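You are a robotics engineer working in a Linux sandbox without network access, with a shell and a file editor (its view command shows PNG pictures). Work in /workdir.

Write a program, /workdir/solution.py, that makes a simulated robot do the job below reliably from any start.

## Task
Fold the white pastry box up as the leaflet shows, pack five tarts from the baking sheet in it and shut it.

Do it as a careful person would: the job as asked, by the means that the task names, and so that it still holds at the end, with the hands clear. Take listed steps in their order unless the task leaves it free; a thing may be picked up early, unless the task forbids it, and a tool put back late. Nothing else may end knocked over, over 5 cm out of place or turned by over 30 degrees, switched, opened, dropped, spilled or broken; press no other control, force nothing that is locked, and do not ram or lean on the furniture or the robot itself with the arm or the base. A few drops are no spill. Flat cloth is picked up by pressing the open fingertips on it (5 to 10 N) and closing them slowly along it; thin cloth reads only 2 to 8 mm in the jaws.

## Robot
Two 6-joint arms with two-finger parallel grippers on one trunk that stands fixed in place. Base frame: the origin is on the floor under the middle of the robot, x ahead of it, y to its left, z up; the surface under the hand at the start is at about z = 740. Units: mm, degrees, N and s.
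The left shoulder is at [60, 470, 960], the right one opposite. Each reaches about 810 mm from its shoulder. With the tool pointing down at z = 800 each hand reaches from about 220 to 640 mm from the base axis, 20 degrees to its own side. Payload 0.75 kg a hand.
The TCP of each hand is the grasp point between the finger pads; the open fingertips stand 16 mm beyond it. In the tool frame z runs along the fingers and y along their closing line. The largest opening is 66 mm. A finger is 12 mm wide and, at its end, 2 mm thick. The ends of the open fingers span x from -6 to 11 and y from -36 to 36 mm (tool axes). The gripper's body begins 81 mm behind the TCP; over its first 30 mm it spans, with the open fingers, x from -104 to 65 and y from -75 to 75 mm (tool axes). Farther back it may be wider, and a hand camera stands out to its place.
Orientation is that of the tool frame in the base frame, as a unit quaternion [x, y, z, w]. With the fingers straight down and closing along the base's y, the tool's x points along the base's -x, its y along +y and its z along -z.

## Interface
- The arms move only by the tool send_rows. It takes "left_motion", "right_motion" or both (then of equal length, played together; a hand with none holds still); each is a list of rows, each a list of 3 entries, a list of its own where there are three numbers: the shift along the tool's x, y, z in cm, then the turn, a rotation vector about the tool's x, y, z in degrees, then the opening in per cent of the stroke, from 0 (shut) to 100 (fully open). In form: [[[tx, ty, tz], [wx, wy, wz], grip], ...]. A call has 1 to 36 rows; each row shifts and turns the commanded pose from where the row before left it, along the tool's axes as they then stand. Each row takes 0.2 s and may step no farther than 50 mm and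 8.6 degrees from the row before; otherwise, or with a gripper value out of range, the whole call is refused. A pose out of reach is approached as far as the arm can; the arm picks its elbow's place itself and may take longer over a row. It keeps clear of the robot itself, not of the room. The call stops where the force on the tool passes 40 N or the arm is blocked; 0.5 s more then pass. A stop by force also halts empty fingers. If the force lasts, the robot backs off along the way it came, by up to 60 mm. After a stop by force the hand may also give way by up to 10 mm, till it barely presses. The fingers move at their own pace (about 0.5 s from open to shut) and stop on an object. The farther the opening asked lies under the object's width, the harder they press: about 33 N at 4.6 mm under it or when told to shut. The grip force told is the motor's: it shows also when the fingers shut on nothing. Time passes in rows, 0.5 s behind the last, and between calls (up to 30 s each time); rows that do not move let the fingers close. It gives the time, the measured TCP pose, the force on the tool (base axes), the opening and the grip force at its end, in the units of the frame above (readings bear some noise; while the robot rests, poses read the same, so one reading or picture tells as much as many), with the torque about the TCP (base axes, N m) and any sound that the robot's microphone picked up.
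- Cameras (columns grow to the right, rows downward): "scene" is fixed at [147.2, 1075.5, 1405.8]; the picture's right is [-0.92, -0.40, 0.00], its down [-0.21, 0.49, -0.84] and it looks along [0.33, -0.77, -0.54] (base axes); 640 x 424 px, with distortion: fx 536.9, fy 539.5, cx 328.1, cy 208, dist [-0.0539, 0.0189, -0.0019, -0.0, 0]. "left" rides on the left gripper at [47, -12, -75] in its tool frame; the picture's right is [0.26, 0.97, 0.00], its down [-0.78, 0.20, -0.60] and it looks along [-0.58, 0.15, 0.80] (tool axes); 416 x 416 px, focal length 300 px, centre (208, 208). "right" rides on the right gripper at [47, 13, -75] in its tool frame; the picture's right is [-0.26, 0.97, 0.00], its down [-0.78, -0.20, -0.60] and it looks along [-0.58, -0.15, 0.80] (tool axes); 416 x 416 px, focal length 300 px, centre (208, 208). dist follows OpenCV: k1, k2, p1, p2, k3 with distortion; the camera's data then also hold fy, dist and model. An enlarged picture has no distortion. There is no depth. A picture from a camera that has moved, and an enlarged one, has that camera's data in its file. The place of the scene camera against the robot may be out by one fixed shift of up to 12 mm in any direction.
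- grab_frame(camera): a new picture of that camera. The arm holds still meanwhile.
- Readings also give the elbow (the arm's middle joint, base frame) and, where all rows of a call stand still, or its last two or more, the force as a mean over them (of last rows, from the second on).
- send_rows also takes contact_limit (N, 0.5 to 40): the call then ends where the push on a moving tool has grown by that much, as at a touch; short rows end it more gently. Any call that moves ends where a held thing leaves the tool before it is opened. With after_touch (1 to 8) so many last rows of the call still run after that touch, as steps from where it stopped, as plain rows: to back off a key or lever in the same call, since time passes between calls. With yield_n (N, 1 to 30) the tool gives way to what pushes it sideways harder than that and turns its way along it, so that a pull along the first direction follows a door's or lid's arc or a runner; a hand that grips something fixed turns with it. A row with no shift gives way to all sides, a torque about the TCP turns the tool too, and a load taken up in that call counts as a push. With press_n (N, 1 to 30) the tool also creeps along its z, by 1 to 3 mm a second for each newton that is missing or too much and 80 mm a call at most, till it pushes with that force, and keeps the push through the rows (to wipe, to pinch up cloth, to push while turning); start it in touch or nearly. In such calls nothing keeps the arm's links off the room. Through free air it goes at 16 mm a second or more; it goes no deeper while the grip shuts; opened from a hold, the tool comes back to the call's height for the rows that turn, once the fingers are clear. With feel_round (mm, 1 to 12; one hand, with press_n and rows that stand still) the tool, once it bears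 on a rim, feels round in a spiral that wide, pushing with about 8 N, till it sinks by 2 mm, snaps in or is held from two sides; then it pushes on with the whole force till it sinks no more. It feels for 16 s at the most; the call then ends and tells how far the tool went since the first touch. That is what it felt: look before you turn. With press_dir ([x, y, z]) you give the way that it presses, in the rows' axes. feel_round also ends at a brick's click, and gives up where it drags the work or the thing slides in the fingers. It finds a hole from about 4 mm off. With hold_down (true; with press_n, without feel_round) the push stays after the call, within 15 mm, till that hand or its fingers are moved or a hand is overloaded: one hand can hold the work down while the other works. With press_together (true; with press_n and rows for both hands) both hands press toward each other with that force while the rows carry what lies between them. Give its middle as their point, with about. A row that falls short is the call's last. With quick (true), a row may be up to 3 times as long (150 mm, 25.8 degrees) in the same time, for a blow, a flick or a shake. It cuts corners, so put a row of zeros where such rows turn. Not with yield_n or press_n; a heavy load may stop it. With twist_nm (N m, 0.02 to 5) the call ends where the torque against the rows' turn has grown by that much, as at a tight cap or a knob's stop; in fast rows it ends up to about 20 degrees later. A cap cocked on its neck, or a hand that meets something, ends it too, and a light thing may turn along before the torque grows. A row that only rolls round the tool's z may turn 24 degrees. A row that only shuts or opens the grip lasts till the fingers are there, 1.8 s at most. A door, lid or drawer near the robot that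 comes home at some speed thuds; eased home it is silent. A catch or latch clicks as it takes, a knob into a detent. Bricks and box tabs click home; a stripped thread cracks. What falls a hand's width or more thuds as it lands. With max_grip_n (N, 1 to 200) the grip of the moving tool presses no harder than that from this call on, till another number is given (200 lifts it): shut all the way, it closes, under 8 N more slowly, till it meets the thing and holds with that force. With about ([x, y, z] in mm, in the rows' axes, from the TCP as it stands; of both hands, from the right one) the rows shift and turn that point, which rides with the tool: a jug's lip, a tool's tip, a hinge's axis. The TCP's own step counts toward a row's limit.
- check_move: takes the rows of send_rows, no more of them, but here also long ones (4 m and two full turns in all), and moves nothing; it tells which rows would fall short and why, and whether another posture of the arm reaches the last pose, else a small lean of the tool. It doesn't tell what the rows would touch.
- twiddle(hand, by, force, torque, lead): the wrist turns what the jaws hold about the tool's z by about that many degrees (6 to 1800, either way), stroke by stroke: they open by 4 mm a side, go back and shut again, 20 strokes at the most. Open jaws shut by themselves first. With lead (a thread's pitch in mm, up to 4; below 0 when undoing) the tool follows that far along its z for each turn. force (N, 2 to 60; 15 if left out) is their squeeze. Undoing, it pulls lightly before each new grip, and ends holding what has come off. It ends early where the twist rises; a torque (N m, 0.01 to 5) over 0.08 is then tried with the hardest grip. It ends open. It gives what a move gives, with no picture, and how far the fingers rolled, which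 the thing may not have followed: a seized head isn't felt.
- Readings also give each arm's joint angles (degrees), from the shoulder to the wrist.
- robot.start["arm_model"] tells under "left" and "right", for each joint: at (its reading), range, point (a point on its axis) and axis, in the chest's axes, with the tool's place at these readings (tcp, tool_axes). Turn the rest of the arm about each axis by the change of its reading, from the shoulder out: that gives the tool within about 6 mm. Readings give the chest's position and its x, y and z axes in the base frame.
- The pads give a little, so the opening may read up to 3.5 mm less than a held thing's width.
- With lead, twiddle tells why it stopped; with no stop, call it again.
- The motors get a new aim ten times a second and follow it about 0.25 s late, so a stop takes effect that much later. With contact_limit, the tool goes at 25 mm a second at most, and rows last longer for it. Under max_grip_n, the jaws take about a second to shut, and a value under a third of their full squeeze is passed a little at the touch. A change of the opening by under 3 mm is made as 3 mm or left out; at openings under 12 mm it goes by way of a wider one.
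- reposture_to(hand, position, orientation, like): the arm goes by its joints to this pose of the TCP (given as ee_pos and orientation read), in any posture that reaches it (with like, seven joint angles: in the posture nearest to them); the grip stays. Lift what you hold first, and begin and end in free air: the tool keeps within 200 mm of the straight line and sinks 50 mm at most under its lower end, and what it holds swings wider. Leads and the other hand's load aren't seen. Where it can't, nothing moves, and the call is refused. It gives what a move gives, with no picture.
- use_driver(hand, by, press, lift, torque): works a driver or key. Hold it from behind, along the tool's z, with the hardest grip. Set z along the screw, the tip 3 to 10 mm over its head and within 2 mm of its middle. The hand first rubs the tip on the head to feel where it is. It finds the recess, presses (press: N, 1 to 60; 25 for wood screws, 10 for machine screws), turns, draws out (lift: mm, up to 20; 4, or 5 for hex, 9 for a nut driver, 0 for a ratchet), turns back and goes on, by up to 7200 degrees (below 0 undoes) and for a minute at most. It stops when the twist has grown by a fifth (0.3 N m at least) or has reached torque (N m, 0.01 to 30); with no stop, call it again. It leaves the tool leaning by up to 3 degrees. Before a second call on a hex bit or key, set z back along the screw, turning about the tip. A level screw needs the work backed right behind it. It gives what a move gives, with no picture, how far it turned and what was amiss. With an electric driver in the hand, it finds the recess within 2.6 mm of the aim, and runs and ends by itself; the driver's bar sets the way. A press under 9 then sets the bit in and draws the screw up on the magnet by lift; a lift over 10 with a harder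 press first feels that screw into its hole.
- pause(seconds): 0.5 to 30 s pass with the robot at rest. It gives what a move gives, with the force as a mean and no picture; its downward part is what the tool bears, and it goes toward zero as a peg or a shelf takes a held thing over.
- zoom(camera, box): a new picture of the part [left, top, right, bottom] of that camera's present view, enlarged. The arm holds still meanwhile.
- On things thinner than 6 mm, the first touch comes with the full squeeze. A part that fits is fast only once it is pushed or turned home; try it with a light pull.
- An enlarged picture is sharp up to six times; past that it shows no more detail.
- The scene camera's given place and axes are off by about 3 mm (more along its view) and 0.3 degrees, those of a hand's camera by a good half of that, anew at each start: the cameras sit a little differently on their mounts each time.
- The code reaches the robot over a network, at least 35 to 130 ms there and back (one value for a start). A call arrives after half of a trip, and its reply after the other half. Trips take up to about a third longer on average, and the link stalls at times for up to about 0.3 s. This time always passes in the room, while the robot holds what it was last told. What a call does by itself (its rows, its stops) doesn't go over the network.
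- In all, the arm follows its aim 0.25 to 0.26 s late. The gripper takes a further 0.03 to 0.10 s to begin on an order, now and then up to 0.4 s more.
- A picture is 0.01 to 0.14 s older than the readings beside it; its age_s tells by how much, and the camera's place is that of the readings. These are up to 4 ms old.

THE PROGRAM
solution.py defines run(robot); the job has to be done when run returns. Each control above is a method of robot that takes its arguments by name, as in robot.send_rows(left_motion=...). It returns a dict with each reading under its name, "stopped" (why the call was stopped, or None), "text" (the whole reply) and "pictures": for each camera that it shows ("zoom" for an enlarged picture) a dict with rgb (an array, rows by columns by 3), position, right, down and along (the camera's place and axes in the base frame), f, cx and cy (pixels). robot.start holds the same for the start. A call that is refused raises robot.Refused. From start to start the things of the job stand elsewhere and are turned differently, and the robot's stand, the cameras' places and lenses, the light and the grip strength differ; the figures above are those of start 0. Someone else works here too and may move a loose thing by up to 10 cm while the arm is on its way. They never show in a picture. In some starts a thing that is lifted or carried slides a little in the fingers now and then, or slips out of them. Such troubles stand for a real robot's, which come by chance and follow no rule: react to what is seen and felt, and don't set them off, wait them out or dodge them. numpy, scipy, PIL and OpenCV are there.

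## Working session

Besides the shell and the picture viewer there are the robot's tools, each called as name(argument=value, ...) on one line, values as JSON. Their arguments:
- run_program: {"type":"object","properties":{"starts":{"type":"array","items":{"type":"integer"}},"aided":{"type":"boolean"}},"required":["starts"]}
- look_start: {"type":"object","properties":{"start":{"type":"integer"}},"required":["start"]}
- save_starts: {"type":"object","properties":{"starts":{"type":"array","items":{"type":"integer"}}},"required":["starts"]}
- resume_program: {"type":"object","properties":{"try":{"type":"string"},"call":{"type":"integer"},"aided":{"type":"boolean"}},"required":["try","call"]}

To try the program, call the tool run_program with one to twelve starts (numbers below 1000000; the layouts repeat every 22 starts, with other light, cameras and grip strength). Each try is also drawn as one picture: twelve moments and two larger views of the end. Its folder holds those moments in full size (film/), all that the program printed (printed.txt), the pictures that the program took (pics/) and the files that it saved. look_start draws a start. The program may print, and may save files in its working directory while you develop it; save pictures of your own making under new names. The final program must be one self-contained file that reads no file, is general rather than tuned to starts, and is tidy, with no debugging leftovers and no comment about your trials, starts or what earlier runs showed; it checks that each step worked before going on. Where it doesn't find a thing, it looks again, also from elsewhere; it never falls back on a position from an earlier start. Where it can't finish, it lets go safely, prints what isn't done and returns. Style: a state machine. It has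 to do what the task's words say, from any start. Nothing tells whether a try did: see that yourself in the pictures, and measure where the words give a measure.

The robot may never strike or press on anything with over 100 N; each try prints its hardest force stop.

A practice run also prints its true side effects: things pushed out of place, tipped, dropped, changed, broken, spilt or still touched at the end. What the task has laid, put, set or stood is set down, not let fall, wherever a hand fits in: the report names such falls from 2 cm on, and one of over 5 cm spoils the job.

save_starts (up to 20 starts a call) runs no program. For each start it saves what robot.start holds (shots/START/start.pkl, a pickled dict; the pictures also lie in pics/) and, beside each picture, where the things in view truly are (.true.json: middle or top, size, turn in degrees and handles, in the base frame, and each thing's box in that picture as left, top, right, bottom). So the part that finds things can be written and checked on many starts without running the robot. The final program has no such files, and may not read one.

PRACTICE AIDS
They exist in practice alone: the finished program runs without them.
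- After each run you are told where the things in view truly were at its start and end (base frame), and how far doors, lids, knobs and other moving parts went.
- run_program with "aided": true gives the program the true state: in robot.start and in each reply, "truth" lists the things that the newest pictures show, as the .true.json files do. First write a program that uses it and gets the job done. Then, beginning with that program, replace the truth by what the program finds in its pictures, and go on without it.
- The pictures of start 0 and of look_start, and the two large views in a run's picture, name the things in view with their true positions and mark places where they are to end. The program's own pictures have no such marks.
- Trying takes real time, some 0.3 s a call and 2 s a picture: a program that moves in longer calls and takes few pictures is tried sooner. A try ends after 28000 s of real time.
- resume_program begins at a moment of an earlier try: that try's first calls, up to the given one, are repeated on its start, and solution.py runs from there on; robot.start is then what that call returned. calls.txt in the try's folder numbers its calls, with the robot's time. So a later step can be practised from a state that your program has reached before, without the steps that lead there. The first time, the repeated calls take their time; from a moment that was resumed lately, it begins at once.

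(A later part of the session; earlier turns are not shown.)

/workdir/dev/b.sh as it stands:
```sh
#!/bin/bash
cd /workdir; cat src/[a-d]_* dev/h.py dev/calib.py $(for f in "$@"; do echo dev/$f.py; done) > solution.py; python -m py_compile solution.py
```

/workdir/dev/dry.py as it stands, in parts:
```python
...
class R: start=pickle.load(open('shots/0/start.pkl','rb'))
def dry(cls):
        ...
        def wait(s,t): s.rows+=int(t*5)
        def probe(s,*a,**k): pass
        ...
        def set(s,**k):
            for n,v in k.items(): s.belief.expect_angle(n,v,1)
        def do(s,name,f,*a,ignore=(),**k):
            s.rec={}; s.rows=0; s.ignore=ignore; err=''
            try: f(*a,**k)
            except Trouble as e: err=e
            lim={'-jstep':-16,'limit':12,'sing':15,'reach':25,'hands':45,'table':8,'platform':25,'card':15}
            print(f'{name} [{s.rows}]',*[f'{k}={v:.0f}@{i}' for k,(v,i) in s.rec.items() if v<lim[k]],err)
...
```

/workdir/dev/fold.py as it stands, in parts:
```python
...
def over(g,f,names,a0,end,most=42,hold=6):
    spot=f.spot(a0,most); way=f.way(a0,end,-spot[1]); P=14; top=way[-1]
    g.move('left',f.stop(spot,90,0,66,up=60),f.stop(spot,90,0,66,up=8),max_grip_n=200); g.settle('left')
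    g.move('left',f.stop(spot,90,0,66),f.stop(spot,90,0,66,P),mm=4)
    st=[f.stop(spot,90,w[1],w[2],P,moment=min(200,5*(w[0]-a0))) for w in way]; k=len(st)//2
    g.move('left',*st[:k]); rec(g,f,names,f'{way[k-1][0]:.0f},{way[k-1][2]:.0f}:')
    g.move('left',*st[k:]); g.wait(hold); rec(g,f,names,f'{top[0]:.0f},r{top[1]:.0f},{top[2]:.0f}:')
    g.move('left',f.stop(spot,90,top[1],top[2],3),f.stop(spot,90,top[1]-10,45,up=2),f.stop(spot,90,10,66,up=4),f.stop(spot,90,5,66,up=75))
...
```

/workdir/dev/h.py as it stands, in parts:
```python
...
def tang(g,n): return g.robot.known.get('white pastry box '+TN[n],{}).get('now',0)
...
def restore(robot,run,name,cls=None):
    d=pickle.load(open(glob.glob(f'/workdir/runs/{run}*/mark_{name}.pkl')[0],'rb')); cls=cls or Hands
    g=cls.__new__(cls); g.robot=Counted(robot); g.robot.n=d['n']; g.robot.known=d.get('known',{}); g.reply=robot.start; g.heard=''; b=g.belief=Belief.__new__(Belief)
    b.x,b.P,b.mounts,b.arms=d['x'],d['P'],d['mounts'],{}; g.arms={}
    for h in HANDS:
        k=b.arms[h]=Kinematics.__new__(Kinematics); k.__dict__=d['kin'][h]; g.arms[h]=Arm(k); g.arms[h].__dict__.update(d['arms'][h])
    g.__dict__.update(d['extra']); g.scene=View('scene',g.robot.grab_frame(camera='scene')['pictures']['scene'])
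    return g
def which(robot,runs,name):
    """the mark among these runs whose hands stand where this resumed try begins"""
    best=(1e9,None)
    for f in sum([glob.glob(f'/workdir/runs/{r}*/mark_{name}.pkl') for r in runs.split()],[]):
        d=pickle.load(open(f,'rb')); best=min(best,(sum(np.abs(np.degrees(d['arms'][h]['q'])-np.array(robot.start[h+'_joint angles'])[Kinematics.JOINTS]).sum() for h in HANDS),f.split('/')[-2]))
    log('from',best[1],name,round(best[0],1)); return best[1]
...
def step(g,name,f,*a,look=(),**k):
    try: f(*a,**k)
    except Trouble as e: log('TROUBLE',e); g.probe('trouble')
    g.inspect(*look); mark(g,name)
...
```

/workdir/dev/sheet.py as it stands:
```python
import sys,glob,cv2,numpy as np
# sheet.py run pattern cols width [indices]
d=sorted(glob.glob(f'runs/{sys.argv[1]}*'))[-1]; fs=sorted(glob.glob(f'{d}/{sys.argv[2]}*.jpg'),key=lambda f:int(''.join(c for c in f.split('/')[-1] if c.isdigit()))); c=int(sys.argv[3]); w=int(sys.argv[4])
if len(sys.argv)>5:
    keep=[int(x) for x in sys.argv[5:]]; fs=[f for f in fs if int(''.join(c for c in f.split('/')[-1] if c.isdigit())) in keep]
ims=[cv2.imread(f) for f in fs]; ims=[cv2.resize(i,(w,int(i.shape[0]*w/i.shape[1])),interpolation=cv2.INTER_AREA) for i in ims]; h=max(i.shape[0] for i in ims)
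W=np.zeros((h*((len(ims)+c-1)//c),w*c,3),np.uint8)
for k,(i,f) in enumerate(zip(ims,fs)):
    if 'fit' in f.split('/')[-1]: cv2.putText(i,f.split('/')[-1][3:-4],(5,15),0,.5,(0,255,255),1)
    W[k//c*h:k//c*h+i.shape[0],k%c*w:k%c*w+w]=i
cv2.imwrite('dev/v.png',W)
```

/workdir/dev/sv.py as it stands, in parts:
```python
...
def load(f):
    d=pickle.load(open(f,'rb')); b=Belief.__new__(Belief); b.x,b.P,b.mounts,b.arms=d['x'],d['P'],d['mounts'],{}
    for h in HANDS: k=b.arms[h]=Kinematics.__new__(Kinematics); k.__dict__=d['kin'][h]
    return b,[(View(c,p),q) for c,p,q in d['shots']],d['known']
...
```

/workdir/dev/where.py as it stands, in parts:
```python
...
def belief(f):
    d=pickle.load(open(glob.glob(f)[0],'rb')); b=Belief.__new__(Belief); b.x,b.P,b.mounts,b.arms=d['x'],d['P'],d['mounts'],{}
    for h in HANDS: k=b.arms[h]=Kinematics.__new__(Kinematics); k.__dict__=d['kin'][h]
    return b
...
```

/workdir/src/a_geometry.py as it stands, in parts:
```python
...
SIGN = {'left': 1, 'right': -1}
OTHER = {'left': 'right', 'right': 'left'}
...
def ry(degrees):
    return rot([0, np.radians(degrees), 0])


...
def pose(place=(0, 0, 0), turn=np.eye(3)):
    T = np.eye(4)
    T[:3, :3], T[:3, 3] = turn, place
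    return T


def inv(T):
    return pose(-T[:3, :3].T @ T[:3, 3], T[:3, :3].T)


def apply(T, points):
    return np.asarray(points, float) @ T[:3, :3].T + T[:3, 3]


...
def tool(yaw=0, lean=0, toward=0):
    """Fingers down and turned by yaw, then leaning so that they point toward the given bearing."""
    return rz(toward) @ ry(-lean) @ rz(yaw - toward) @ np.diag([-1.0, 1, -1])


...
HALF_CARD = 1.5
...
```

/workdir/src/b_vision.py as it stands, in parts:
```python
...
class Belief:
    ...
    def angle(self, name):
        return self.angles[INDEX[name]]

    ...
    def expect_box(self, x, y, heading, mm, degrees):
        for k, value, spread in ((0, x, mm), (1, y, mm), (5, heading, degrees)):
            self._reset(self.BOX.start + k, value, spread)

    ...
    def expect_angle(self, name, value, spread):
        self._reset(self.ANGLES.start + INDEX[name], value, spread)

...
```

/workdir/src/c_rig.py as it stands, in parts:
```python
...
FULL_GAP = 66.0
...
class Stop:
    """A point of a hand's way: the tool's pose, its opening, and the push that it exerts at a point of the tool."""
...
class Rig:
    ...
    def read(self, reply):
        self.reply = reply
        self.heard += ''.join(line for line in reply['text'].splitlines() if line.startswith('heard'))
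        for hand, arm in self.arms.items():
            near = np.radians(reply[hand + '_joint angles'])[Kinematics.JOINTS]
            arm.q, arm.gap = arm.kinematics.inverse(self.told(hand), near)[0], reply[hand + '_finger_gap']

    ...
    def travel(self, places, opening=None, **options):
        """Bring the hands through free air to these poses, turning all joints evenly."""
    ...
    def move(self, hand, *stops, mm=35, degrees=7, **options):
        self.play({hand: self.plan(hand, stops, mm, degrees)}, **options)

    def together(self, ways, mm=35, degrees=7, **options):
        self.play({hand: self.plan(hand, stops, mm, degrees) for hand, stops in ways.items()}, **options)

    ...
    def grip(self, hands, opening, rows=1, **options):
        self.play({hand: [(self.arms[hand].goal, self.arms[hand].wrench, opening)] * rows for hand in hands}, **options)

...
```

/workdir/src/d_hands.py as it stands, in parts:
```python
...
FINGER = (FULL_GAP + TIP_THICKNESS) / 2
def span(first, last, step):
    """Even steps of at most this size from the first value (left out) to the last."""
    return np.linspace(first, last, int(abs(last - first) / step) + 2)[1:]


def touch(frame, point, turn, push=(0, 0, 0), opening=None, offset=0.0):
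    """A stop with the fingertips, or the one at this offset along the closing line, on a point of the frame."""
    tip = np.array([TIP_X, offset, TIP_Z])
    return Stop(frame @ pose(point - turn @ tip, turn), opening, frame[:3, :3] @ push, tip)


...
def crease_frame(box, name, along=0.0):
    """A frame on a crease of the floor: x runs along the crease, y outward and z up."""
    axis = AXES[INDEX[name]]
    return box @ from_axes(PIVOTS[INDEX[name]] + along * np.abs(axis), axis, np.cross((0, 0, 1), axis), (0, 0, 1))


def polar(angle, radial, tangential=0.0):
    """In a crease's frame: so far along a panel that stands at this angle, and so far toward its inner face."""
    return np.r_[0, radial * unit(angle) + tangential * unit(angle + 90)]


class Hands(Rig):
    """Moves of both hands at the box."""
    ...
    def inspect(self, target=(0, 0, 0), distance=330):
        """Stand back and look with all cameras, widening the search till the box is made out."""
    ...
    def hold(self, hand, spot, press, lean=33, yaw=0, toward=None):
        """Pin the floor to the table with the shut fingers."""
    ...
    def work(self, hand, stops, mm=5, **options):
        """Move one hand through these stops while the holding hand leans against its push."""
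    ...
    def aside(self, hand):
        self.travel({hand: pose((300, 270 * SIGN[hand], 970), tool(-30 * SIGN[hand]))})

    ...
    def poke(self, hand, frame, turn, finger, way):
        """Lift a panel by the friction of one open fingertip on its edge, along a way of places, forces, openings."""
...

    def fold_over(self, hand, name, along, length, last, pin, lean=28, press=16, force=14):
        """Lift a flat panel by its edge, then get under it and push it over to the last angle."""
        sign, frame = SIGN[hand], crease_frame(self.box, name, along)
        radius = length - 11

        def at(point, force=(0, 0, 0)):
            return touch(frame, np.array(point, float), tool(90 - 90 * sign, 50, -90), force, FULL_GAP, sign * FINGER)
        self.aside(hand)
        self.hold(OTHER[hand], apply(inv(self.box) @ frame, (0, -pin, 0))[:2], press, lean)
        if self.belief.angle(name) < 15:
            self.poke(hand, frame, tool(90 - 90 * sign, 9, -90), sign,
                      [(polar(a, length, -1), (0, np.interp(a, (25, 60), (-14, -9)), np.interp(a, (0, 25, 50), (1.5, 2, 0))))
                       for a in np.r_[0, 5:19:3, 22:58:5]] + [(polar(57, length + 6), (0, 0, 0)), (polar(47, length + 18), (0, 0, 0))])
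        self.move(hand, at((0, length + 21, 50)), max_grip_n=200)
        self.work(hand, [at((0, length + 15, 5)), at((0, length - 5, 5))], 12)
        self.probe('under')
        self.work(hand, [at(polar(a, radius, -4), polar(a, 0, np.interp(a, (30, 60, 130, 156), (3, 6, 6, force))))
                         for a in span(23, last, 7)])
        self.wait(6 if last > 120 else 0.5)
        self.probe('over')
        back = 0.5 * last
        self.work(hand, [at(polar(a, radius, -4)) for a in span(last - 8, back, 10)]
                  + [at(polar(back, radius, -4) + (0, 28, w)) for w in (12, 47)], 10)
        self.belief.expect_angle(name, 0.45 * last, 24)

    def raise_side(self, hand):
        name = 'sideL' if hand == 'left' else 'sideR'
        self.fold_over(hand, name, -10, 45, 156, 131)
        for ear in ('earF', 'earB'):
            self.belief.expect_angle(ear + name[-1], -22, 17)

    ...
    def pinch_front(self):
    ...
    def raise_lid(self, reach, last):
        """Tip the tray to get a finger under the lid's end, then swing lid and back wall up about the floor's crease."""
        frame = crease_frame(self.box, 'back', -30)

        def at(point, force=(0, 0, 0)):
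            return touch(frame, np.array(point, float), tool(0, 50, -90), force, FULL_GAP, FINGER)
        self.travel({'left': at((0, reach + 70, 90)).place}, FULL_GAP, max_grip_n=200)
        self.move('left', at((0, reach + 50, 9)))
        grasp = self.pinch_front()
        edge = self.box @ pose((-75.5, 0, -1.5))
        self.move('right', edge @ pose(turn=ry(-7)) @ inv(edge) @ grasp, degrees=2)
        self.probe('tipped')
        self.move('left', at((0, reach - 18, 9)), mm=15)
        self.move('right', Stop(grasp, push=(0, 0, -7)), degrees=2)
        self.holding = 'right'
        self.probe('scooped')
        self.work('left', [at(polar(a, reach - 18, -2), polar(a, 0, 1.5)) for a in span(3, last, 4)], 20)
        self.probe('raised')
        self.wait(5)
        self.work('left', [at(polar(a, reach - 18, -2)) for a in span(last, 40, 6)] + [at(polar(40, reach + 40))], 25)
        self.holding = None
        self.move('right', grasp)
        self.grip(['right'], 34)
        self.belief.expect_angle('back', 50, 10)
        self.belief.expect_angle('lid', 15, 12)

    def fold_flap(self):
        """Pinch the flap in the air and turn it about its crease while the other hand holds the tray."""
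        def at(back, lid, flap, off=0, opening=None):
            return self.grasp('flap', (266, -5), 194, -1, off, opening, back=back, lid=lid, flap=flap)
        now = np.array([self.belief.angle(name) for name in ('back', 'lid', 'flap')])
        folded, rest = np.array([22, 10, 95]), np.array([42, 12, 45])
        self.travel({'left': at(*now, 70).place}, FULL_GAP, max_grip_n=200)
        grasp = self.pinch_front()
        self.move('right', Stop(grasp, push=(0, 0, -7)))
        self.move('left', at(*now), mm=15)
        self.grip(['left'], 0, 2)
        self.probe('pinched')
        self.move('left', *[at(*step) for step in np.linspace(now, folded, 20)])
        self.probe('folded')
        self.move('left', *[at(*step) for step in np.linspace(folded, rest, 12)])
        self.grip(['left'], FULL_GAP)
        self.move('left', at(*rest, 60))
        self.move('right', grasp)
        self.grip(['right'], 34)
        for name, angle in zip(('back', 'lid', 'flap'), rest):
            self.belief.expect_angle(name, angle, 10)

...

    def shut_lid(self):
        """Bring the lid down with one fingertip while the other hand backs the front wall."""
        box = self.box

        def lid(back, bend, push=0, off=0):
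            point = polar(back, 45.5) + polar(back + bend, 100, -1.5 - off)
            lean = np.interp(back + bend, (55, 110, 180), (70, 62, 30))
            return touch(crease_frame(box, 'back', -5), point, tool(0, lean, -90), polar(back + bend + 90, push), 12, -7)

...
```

View /workdir/dev/v.png

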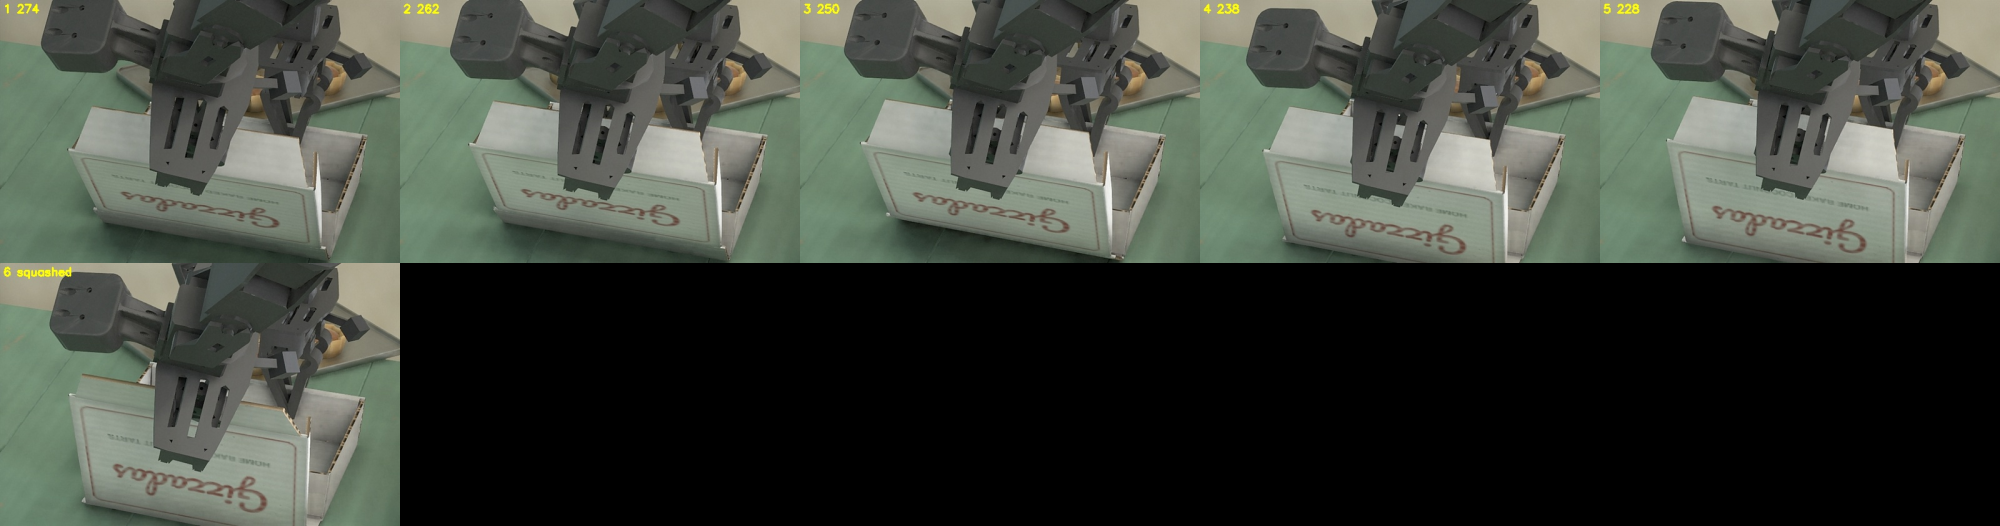

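```bash
cd /workdir
python - <<'E'
s=open('src/d_hands.py').read()
i,j=s.index('    def fold_flap(self):'),s.index('    def shut_lid(self):')
s=s[:i]+'''    def tipped(self, degrees):
        """The move that tips the tray forward over its front edge."""
        edge = self.box @ pose((-75.5, 0, -HALF_CARD))
        return edge @ pose(turn=ry(-degrees)) @ inv(edge)

    def fold_flap(self, last=160):
        """Tip the tray to pinch the flap, turn the flap up about its crease and push it over."""
        def at(tip, flap, off=0, opening=None):
            stop = self.grasp('flap', (267, -5), 194, -1, off, opening, back=0, lid=0, flap=flap)
            return Stop(self.tipped(tip) @ stop.place, opening)
        self.travel({'left': pose((0, 0, 50)) @ at(10, 20, 75).place}, FULL_GAP, max_grip_n=200)
        self.move('left', at(10, 20, 75))
        grasp = self.pinch_front()
        self.move('right', self.tipped(10) @ grasp, degrees=2)
        self.move('left', at(10, 20), mm=15)
        self.probe('around')
        self.grip(['left'], 0, 2)
        self.probe('pinched')
        way = [(np.interp(a, (20, 75), (10, 0.7)), a) for a in span(20, 132, 6)]
        self.together({'left': [at(*step) for step in way], 'right': [self.tipped(tip - 0.7) @ grasp for tip, _ in way]}, degrees=8)
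        self.wait(4)
        self.probe('turned')
        self.move('left', *[at(0.7, a) for a in span(132, 80, 7)], degrees=8)
        self.grip(['left'], 40)
        self.move('left', at(0.7, 80, 60))
        self.move('right', Stop(grasp, push=(0, 0, -7)))
        self.holding = 'right'
        self.push_over('left', 'flap', 0, 37.2, 55, last)
        self.holding = None
        self.move('right', grasp)
        self.grip(['right'], 34)

'''+s[j:]
i,j=s.index('    def fold_over('),s.index('    def raise_side(')
s=s[:i]+'''    def push_over(self, hand, name, along, length, first, last, force=8):
        """Get a fingertip behind a panel that stands at the first angle or more, and push it over to the last."""
        sign, frame, radius = SIGN[hand], crease_frame(self.box, name, along), length - 11

        def at(point, force=(0, 0, 0)):
            return touch(frame, np.array(point, float), tool(90 - 90 * sign, 50, -90), force, FULL_GAP, sign * FINGER)
        self.move(hand, at((0, length + 21, 50)), max_grip_n=200)
        self.work(hand, [at((0, length + 15, 5)), at((0, length - 5, 5))], 12)
        self.probe('under')
        self.work(hand, [at(polar(a, radius, -4), polar(a, 0, np.interp(a, (first, first + 35, 130, last), (2, 6, 6, force))))
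                         for a in span(first, last, 7)])
        self.wait(6)
        self.probe('over')
        back = 0.5 * last
        self.work(hand, [at(polar(a, radius, -4)) for a in span(last - 8, back, 10)]
                  + [at(polar(back, radius, -4) + (0, 28, w)) for w in (12, 47)], 10)
        self.belief.expect_angle(name, 0.45 * last, 24)

    def fold_over(self, hand, name, along, length, last, pin, lean=28, press=16, force=14):
        """Lift a flat panel by its edge, then get under it and push it over to the last angle."""
        sign, frame = SIGN[hand], crease_frame(self.box, name, along)
        self.aside(hand)
        self.hold(OTHER[hand], apply(inv(self.box) @ frame, (0, -pin, 0))[:2], press, lean)
        if self.belief.angle(name) < 15:
            self.poke(hand, frame, tool(90 - 90 * sign, 9, -90), sign,
                      [(polar(a, length, -1), (0, np.interp(a, (25, 60), (-14, -9)), np.interp(a, (0, 25, 50), (1.5, 2, 0))))
                       for a in np.r_[0, 5:19:3, 22:58:5]] + [(polar(57, length + 6), (0, 0, 0)), (polar(47, length + 18), (0, 0, 0))])
        self.push_over(hand, name, along, length, 23, last, force)

'''+s[j:]
s=s.replace('''        edge = self.box @ pose((-75.5, 0, -1.5))
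        self.move('right', edge @ pose(turn=ry(-7)) @ inv(edge) @ grasp, degrees=2)
''','''        self.move('right', self.tipped(7) @ grasp, degrees=2)
''')
open('src/d_hands.py','w').write(s)
E
cat > dev/d1.py <<'E'
exec(open('dev/dry.py').read())
T=('floor','front','top','inner','sideR','earFR')
g=dry(Hands); g.belief.expect_box(370,-115,90,1,1); g.inspect()
g.set(sideL=90,sideR=90,earFL=90,earFR=90,earBL=90,earBR=90,front=90,top=90,inner=90,wingL=100,wingR=100)
g.do('flap',g.fold_flap,ignore=T+('flap','earFL')); g.set(flap=100); g.do('look',g.inspect,(130,0,0))
g.do('raise',g.raise_lid,183,108,ignore=T+('lid','earFL')); g.set(back=44,lid=8); g.do('look',g.inspect,(60,0,60))
E
python dev/d1.py
cat > dev/e27.py <<'E'
@guarded
def run(robot):
    g=restore(robot,which(robot,'054','turned'),'turned')
    Hands.probe=lambda g,t: probe(g,t,pt=(230,0,40),w=150)
    step(g,'flap',g.fold_flap,look=[(130,0,0)])
    Hands.probe=lambda g,t: probe(g,t,pt=(90,0,70),w=230)
    step(g,'raised',g.raise_lid,183,108,look=[(60,0,60)])
    Hands.probe=lambda g,t: probe(g,t,pt=(0,0,60),w=190)
    if tang(g,'flap')>90: g.shut_lid()
E
dev/b.sh e27
```

```text
flap [191] -jstep=-31@61l limit=11@72lj1 sing=11@60l[ 41.  26. 120.  54.  11.  -6.] 
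look [20] card=12@1rfront 
raise [120] hands=32@76b[-34 -3 239]l[ 29 -66  9]r[ -36  36 -205] card=3@45lflap 
look [23] card=12@1rfront 
```

```bash
cd /workdir; sed -i "s/(267, -5), 194, -1/(267, -5), 184, -1/" src/d_hands.py; python dev/d1.py | head -1; dev/b.sh e27
```

```text
flap [189] -jstep=-17@108l limit=6@71lj1 
```

resume_program(try="054_start15", call=385, aided=true)

```text
start 15: the program ran to its end; ended at 724 s after 107 calls; force stops 1, the hardest at 40 N; side effects: tart sheet was pushed out of place; tart box lid is still touched; picture: runs/058_start15/film.png
truly, at the start (base frame, mm): white pastry box middle [338.0, 277.0, 741.0], turned -87.0 degrees; tart middle [497.0, -5.0, 753.0], turned 136.0 degrees; white pastry box inside top [339.0, 277.0, 743.0], turned -87.0 degrees; tart middle [357.0, -37.0, 753.0], turned -104.0 degrees; tart middle [387.0, -121.0, 753.0], turned -64.0 degrees; tart middle [412.0, 21.0, 753.0], turned 176.0 degrees; tart middle [442.0, -63.0, 753.0], turned -144.0 degrees; baking sheet middle [413.0, -35.0, 744.0], turned 136.0 degrees; white pastry box right side middle [345.0, 156.0, 741.0], turned to 0.0 degrees (shut 90.0, open 0.0); white pastry box back wall middle [434.0, 283.0, 741.0], turned to -0.0 degrees (shut 90.0, open 0.0); white pastry box front wall middle [241.0, 272.0, 741.0], turned to -0.0 degrees (shut 90.0, open 0.0); white pastry box right back ear middle [441.0, 162.0, 741.0], turned to 0.0 degrees (shut 90.0, open 0.0); white pastry box right front ear middle [246.0, 150.0, 741.0], turned to -0.0 degrees (shut 90.0, open 0.0); white pastry box wall top middle [215.0, 270.0, 741.0], turned to -0.0 degrees (shut 90.0, open 0.0); white pastry box inner wall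 middle [190.0, 269.0, 741.0], turned to 0.0 degrees (shut 90.0, open 0.0); white pastry box left side middle [330.0, 399.0, 741.0], turned to 0.0 degrees (shut 90.0, open 0.0)
truly, at the end (base frame, mm): white pastry box middle [374.0, -117.0, 741.0], turned -2.0 degrees; white pastry box inside top [374.0, -115.0, 743.0], turned -2.0 degrees; tart middle [372.0, -449.0, 753.0], turned -63.0 degrees; white pastry box wall top middle [372.0, -188.0, 786.0], turned to 90.7 degrees (shut 90.0, open 0.0); white pastry box front wall middle [372.0, -191.0, 764.0], turned to 89.4 degrees (shut 90.0, open 0.0); white pastry box inner wall middle [372.0, -184.0, 764.0], turned to 88.4 degrees (shut 90.0, open 0.0); white pastry box lid flap middle [373.0, -147.0, 863.0], turned to 95.5 degrees (shut 90.0, open 0.0); white pastry box lid middle [375.0, -85.0, 832.0], turned to 60.6 degrees (shut 90.0, open 0.0); white pastry box right lid wing middle [466.0, -100.0, 821.0], turned to 101.8 degrees (shut 90.0, open 0.0); white pastry box left lid wing middle [284.0, -95.0, 821.0], turned to 101.7 degrees (shut 90.0, open 0.0); white pastry box left side middle [275.0, -114.0, 764.0], turned to 89.7 degrees (shut 90.0, open 0.0); white pastry box right side middle [473.0, -120.0, 764.0], turned to 89.9 degrees (shut 90.0, open 0.0); white pastry box back wall middle [376.0, -38.0, 764.0], turned to 77.4 degrees (shut 90.0, open 0.0); white pastry box right back ear middle [450.0, -48.0, 764.0], turned to 88.7 degrees (shut 90.0, open 0.0); white pastry box left back ear middle [302.0, -44.0, 764.0], turned to 88.7 degrees (shut 90.0, open 0.0); baking sheet middle [397.0, -362.0, 744.0], turned 137.0 degrees
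truly, parts that move: white pastry box right side turns from 90 (shut) to 0 (open) degrees: 0 at the start, 0 to 90 on the way, 89.9 at the end; white pastry box back wall turns from 90 (shut) to 0 (open) degrees: -0 at the start, -1.2 to 90.9 on the way, 77.4 at the end; white pastry box front wall turns from 90 (shut) to 0 (open) degrees: -0 at the start, -0 to 90.5 on the way, 89.4 at the end; white pastry box right back ear turns from 90 (shut) to 0 (open) degrees: 0 at the start, 0 to 93.4 on the way, 88.7 at the end; white pastry box right front ear turns from 90 (shut) to 0 (open) degrees: -0 at the start, -0 to 89.6 on the way, 89.6 at the end; white pastry box wall top turns from 90 (shut) to 0 (open) degrees: -0 at the start, -0 to 90.7 on the way, 90.7 at the end; white pastry box inner wall turns from 90 (shut) to 0 (open) degrees: 0 at the start, 0 to 91.6 on the way, 88.4 at the end; white pastry box left side turns from 90 (shut) to 0 (open) degrees: 0 at the start, 0 to 89.7 on the way, 89.7 at the end
```

```bash
cd /workdir; cat runs/058*/log.txt | cut -c1-250; python dev/sheet.py 058 snap 6 330
```

```text
from 054_start15 turned 0.9
  1 around [364,-112,90,tilt9] sideL=89 sideR=90 earFL=90 earFR=90 earBL=87 earBR=87 front=90 top=90 inner=91 wingL=102 wingR=102 l:lag[-0.2 -2.7 -0.3] F[-4.  3.  5.] g66 r:lag[-1.1  0.2  0.8] F[ 7.  6. -5.] g8
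  2 pinched [365,-113,90,tilt9] flap=17 l:lag[ 0.6 -1.4 -0.6] F[-5.  3.  4.] g2 r:lag[-0.5  0.7  0.8] F[ 6.  5. -6.] g8
  3 turned [365,-112,90] flap=129 l:lag[-0.  -1.2 -1. ] F[-7. 11.  4.] g2 r:lag[-0.4  0.6  0.8] F[-4. -6.  4.] g8
  4 under [365,-111,90] flap=74 l:lag[ 0.7 -2.2  0.3] F[-6.  2.  5.] g66 r:lag[-0.8  1.1  1.1] F[ 3.  3. 13.] g8
  5 over [365,-110,90] flap=162 l:lag[ 3.3 -5.5  3.2] F[-2.  1.  5.] g65 r:lag[-2.4  1.1  1. ] F[ 1. -1.  8.] g8
MARK flap call 423 t=649 box[ 369. -112.   91.][364,-111,90] sideL=89 sideR=90 earFL=90 earFR=90 earBL=87 earBR=87 front=89 top=89(seen 84) inner=90(seen 95) flap=96(seen 91) wingL=102 wingR=102
  7 tipped [364,-111,91,tilt7] flap=96 l:lag[ 0.5 -0.3  1.1] F[-2.  2.  4.] g66 r:lag[-0.3 -0.   0.7] F[ 7.  7. -6.] g8
  8 scooped [364,-112,90] lid=3 l:lag[-0.  -2.6  1.1] F[-5.  4.  4.] g66 r:lag[ 1.2 -0.7  0.9] F[-8. -8. 13.] g8
  9 raised [365,-111,90,tilt1] earBL=90 earBR=90 back=91 lid=22 l:lag[ 0.8 -1.  -1.3] F[-9. 12.  1.] g66 r:lag[ 0.5 -0.3  1. ] F[-4. -5.  8.] g8
MARK raised call 449 t=690 box[ 369. -113.   91.][365,-110,90] sideL=89 sideR=90 earFL=90 earFR=90 earBL=88 earBR=88 front=89 top=89(seen 84) inner=90(seen 95) back=45(seen 40) lid=9(seen 15) flap=96(seen 91) wingL=102 wingR=102
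  11 behind [365,-110,90] back=45 lid=9 l:lag[-0.   1.  -0.2] F[ 1. -2. -6.] g12 r:lag[ 0.9 -1.   0.1] F[-6. -2.  5.] g0
  12 [62.7 17.2  0.9] [365,-111,90,tilt1] back=67 l:lag[ 1.   0.3 -4.5] F[-4.  5.  0.] g12 r:lag[ 0.4 -0.2  0.1] F[-2. -4.  2.] g0
  13 [80.9 19.1  1.6] [365,-102,90,tilt20] back=72 lid=12 l:lag[ 0.8 -1.1 -2.5] F[-6.  8.  4.] g12 r:lag[-0.1 -0.9  0.7] F[-2. -1.  0.] g0
  14 [90.  27.8  2.5] [367,-102,89,tilt26] back=91 lid=18 l:lag[ 0.2  1.  -2.6] F[-6. 11.  4.] g12 r:lag[ 0.3 -0.4  0.7] F[ 0. -1. -1.] g0
  15 [90.  43.3  2.5] [372,-105,88,tilt26] earBL=93 earBR=93 lid=53 l:lag[-2.4  6.1 -3.6] F[-6. 12.  6.] g12 r:lag[3.6 2.3 1. ] F[-2. -2.  1.] g0
  16 [90.  58.9  2.5] [368,-114,90] lid=58 l:lag[-2.3  0.8  1.9] F[-8. 12.  3.] g12 r:lag[2.8 1.2 1. ] F[-4. -2.  4.] g0
  17 [90.  74.4  2.5] [369,-114,90] lid=74 l:lag[-1.6  1.6 -0.5] F[-9. 15.  5.] g12 r:lag[3.2 1.5 1.3] F[-0. -2.  2.] g0
  18 [90.  90.   2.5] [376,-121,89] l:lag[  2.2   8.1 -26.1] F[-10.  22.  20.] g12 r:lag[8.6 6.1 1.5] F[ 1. -4.  2.] g0
   >> 480 ['stopped (left hand): the force on the tool passed its limit at 40 N (the readings are from after the stop); the commanded pose is now the measured one']
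  19 home [371,-112,88] inner=88 lid=94 flap=100 l:lag[-5.1  2.9 -0.5] F[-7. 11.  1.] g12 r:lag[4.8 2.8 2. ] F[ 1.  0. -1.] g0
  20 free 87 [374,-117,88] earBR=89 back=84 lid=70 flap=96 l:lag[  9.6  12.5 -47.6] F[ 13. -21.  -2.] g12 r:lag[5.6 3.3 1.9] F[ 1. -0. -1.] g0
  21 free 80 [374,-117,88] earBL=89 lid=66 r:lag[5.6 3.4 1.9] F[ 2.  0. -1.] g0
  22 free 65 [374,-117,88] back=77 lid=61 r:lag[5.7 3.5 1.9] F[ 2.  1. -1.] g0
```

View /workdir/dev/v.png

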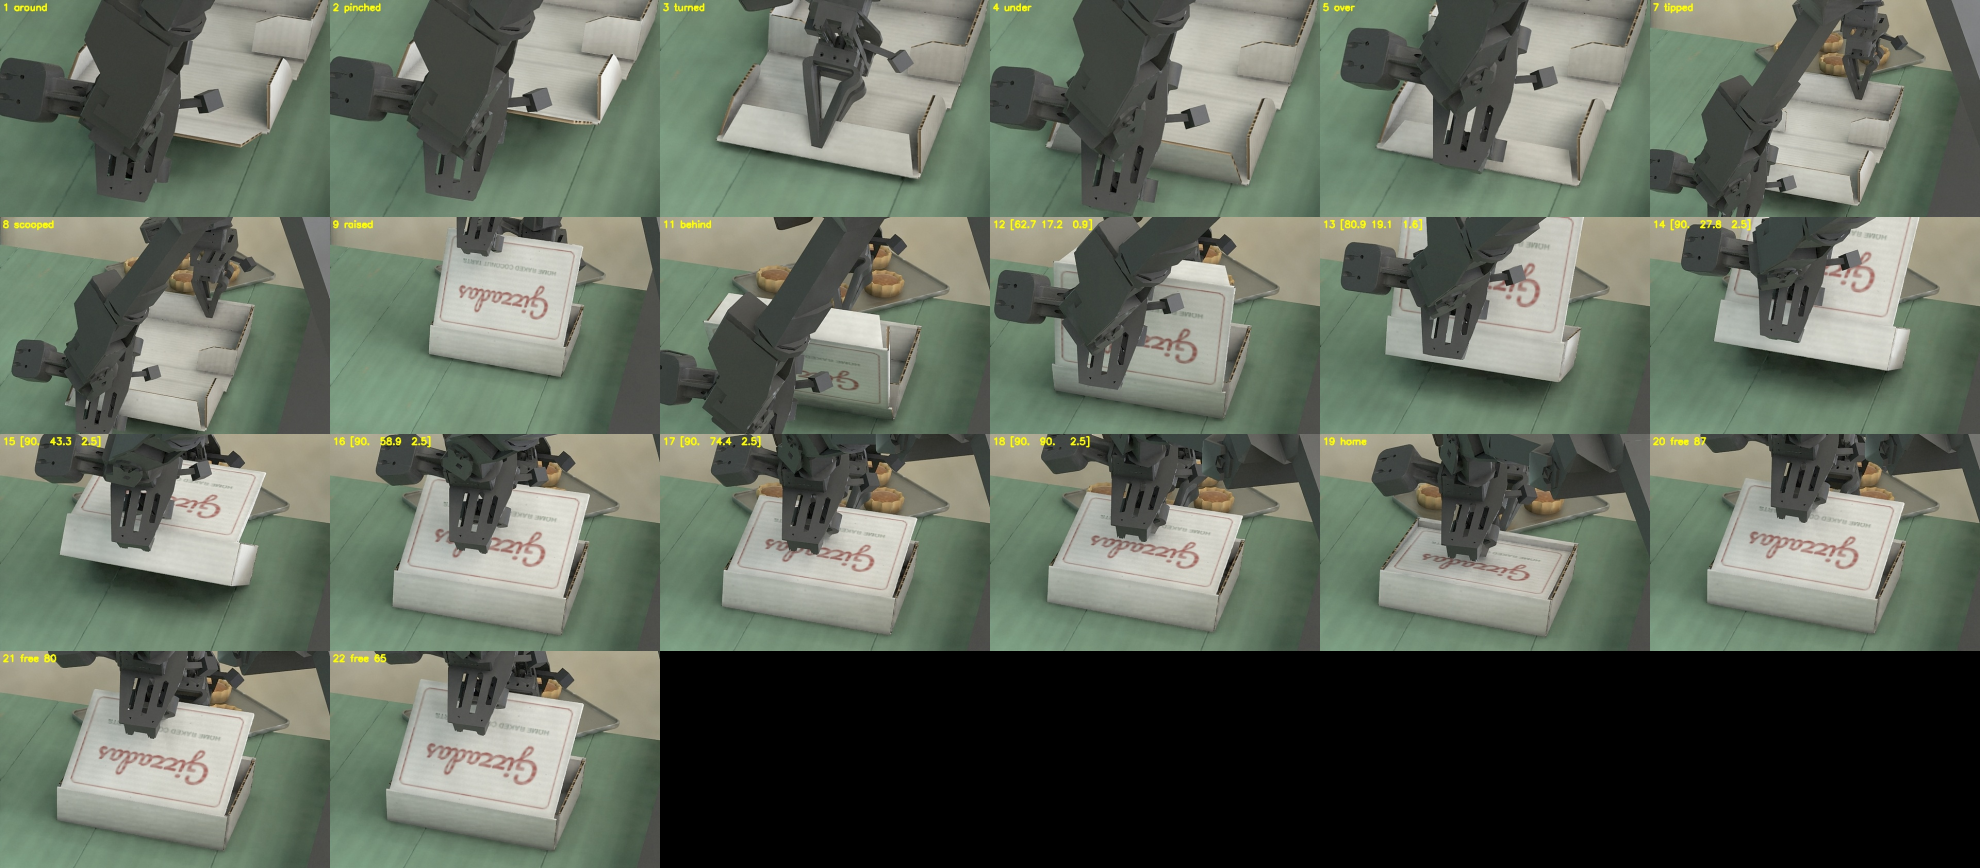

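```bash
cd /workdir
cat > dev/lay3.py <<'E'
import numpy as np, itertools
from scipy.optimize import minimize
def fing(op):
    o=[]
    for d in (0,6,11,20,30,38):
        th=2.5+.4*d; x0=-5-.48*d; x1=5+.25*d
        o+=[(x,s*(op/2+y),d) for x in np.linspace(x0,x1,4) for y in (0,th) for s in (1,-1)]
    return np.array(o)
F=fing(62); low=F[:,2]<=11
def parts(p):
    p=p.reshape(5,3); c=[]
    for k,(u,v,a) in enumerate(p):
        a=a/50; U=u+F[:,0]*np.cos(a)-F[:,1]*np.sin(a); V=v+F[:,0]*np.sin(a)+F[:,1]*np.cos(a)
        back=np.where(np.abs(V)>44,69.5,74+F[:,2]*.8)-U
        c+=[(97.5-np.abs(V)).min(),(U+65.5).min(),back.min()]
        for j in range(k): c+=[np.hypot(U[low]-p[j,0],V[low]-p[j,1]).min()-27,1.0*(np.hypot(u-p[j,0],v-p[j,1])-54)]
    return np.array(c)
rng=np.random.default_rng(0); res=[]
for base in ([(32,54),(32,-54),(-25,54),(-25,-54),(4,0)],[(33,56),(33,-56),(33,0),(-24,30),(-24,-30)],[(-25,56),(-25,-56),(-25,0),(33,30),(33,-30)]):
  for t in range(70):
    b=np.array(base,float)[rng.permutation(5)]; x=np.r_[np.c_[b,50*rng.uniform(-np.pi,np.pi,5)].ravel(),0]
    r=minimize(lambda x:-x[-1],x,constraints=dict(type='ineq',fun=lambda x:parts(x[:-1])-x[-1]),bounds=[(-25,35),(-57,57),(None,None)]*5+[(None,None)],method='SLSQP',options=dict(maxiter=60))
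    res.append((parts(r.x[:-1]).min(),r.x[:-1].reshape(5,3)))
for m,p in sorted(res,key=lambda r:-r[0])[:6]: print(round(m,1),[(round(u),round(v),round((np.degrees(a/50)+180)%360-180)) for u,v,a in p])
E
time python dev/lay3.py
python - <<'E'
import pickle,glob,cv2,numpy as np
fs=sorted(glob.glob('runs/03[0-2]*/keep_sheet.pkl'))+sorted(glob.glob('runs/03[0-2]*/keep_over.pkl')); print(len(fs))
ims=[pickle.load(open(f,'rb'))['pic']['rgb'] for f in fs][:10]
while len(ims)%5: ims.append(ims[0]*0)
cv2.imwrite('dev/v.png',np.vstack([np.hstack(ims[i:i+5]) for i in range(0,len(ims),5)])[...,::-1])
E
```

```text
3.2 [(-25, -19, -17), (-23, 41, -145), (32, 57, 59), (18, -57, 89), (34, -2, -120)]
3.0 [(18, -57, -90), (33, 56, 58), (-25, -19, 161), (35, -2, -132), (-24, 46, 146)]
2.8 [(-25, -40, -152), (35, 0, 151), (30, -57, -58), (-22, 39, -145), (32, 57, 59)]
2.4 [(18, 57, 90), (-25, -46, -180), (28, 1, 50), (32, -56, -56), (-25, 21, 179)]
2.4 [(-25, -46, 0), (18, 57, -89), (35, 3, -41), (32, -54, -55), (-25, 21, -178)]
2.2 [(35, -30, 112), (35, 26, 49), (-14, -57, -122), (-24, -1, 146), (-12, 57, -83)]
14
real	0m45.590s
user	0m44.958s
sys	0m0.104s
```

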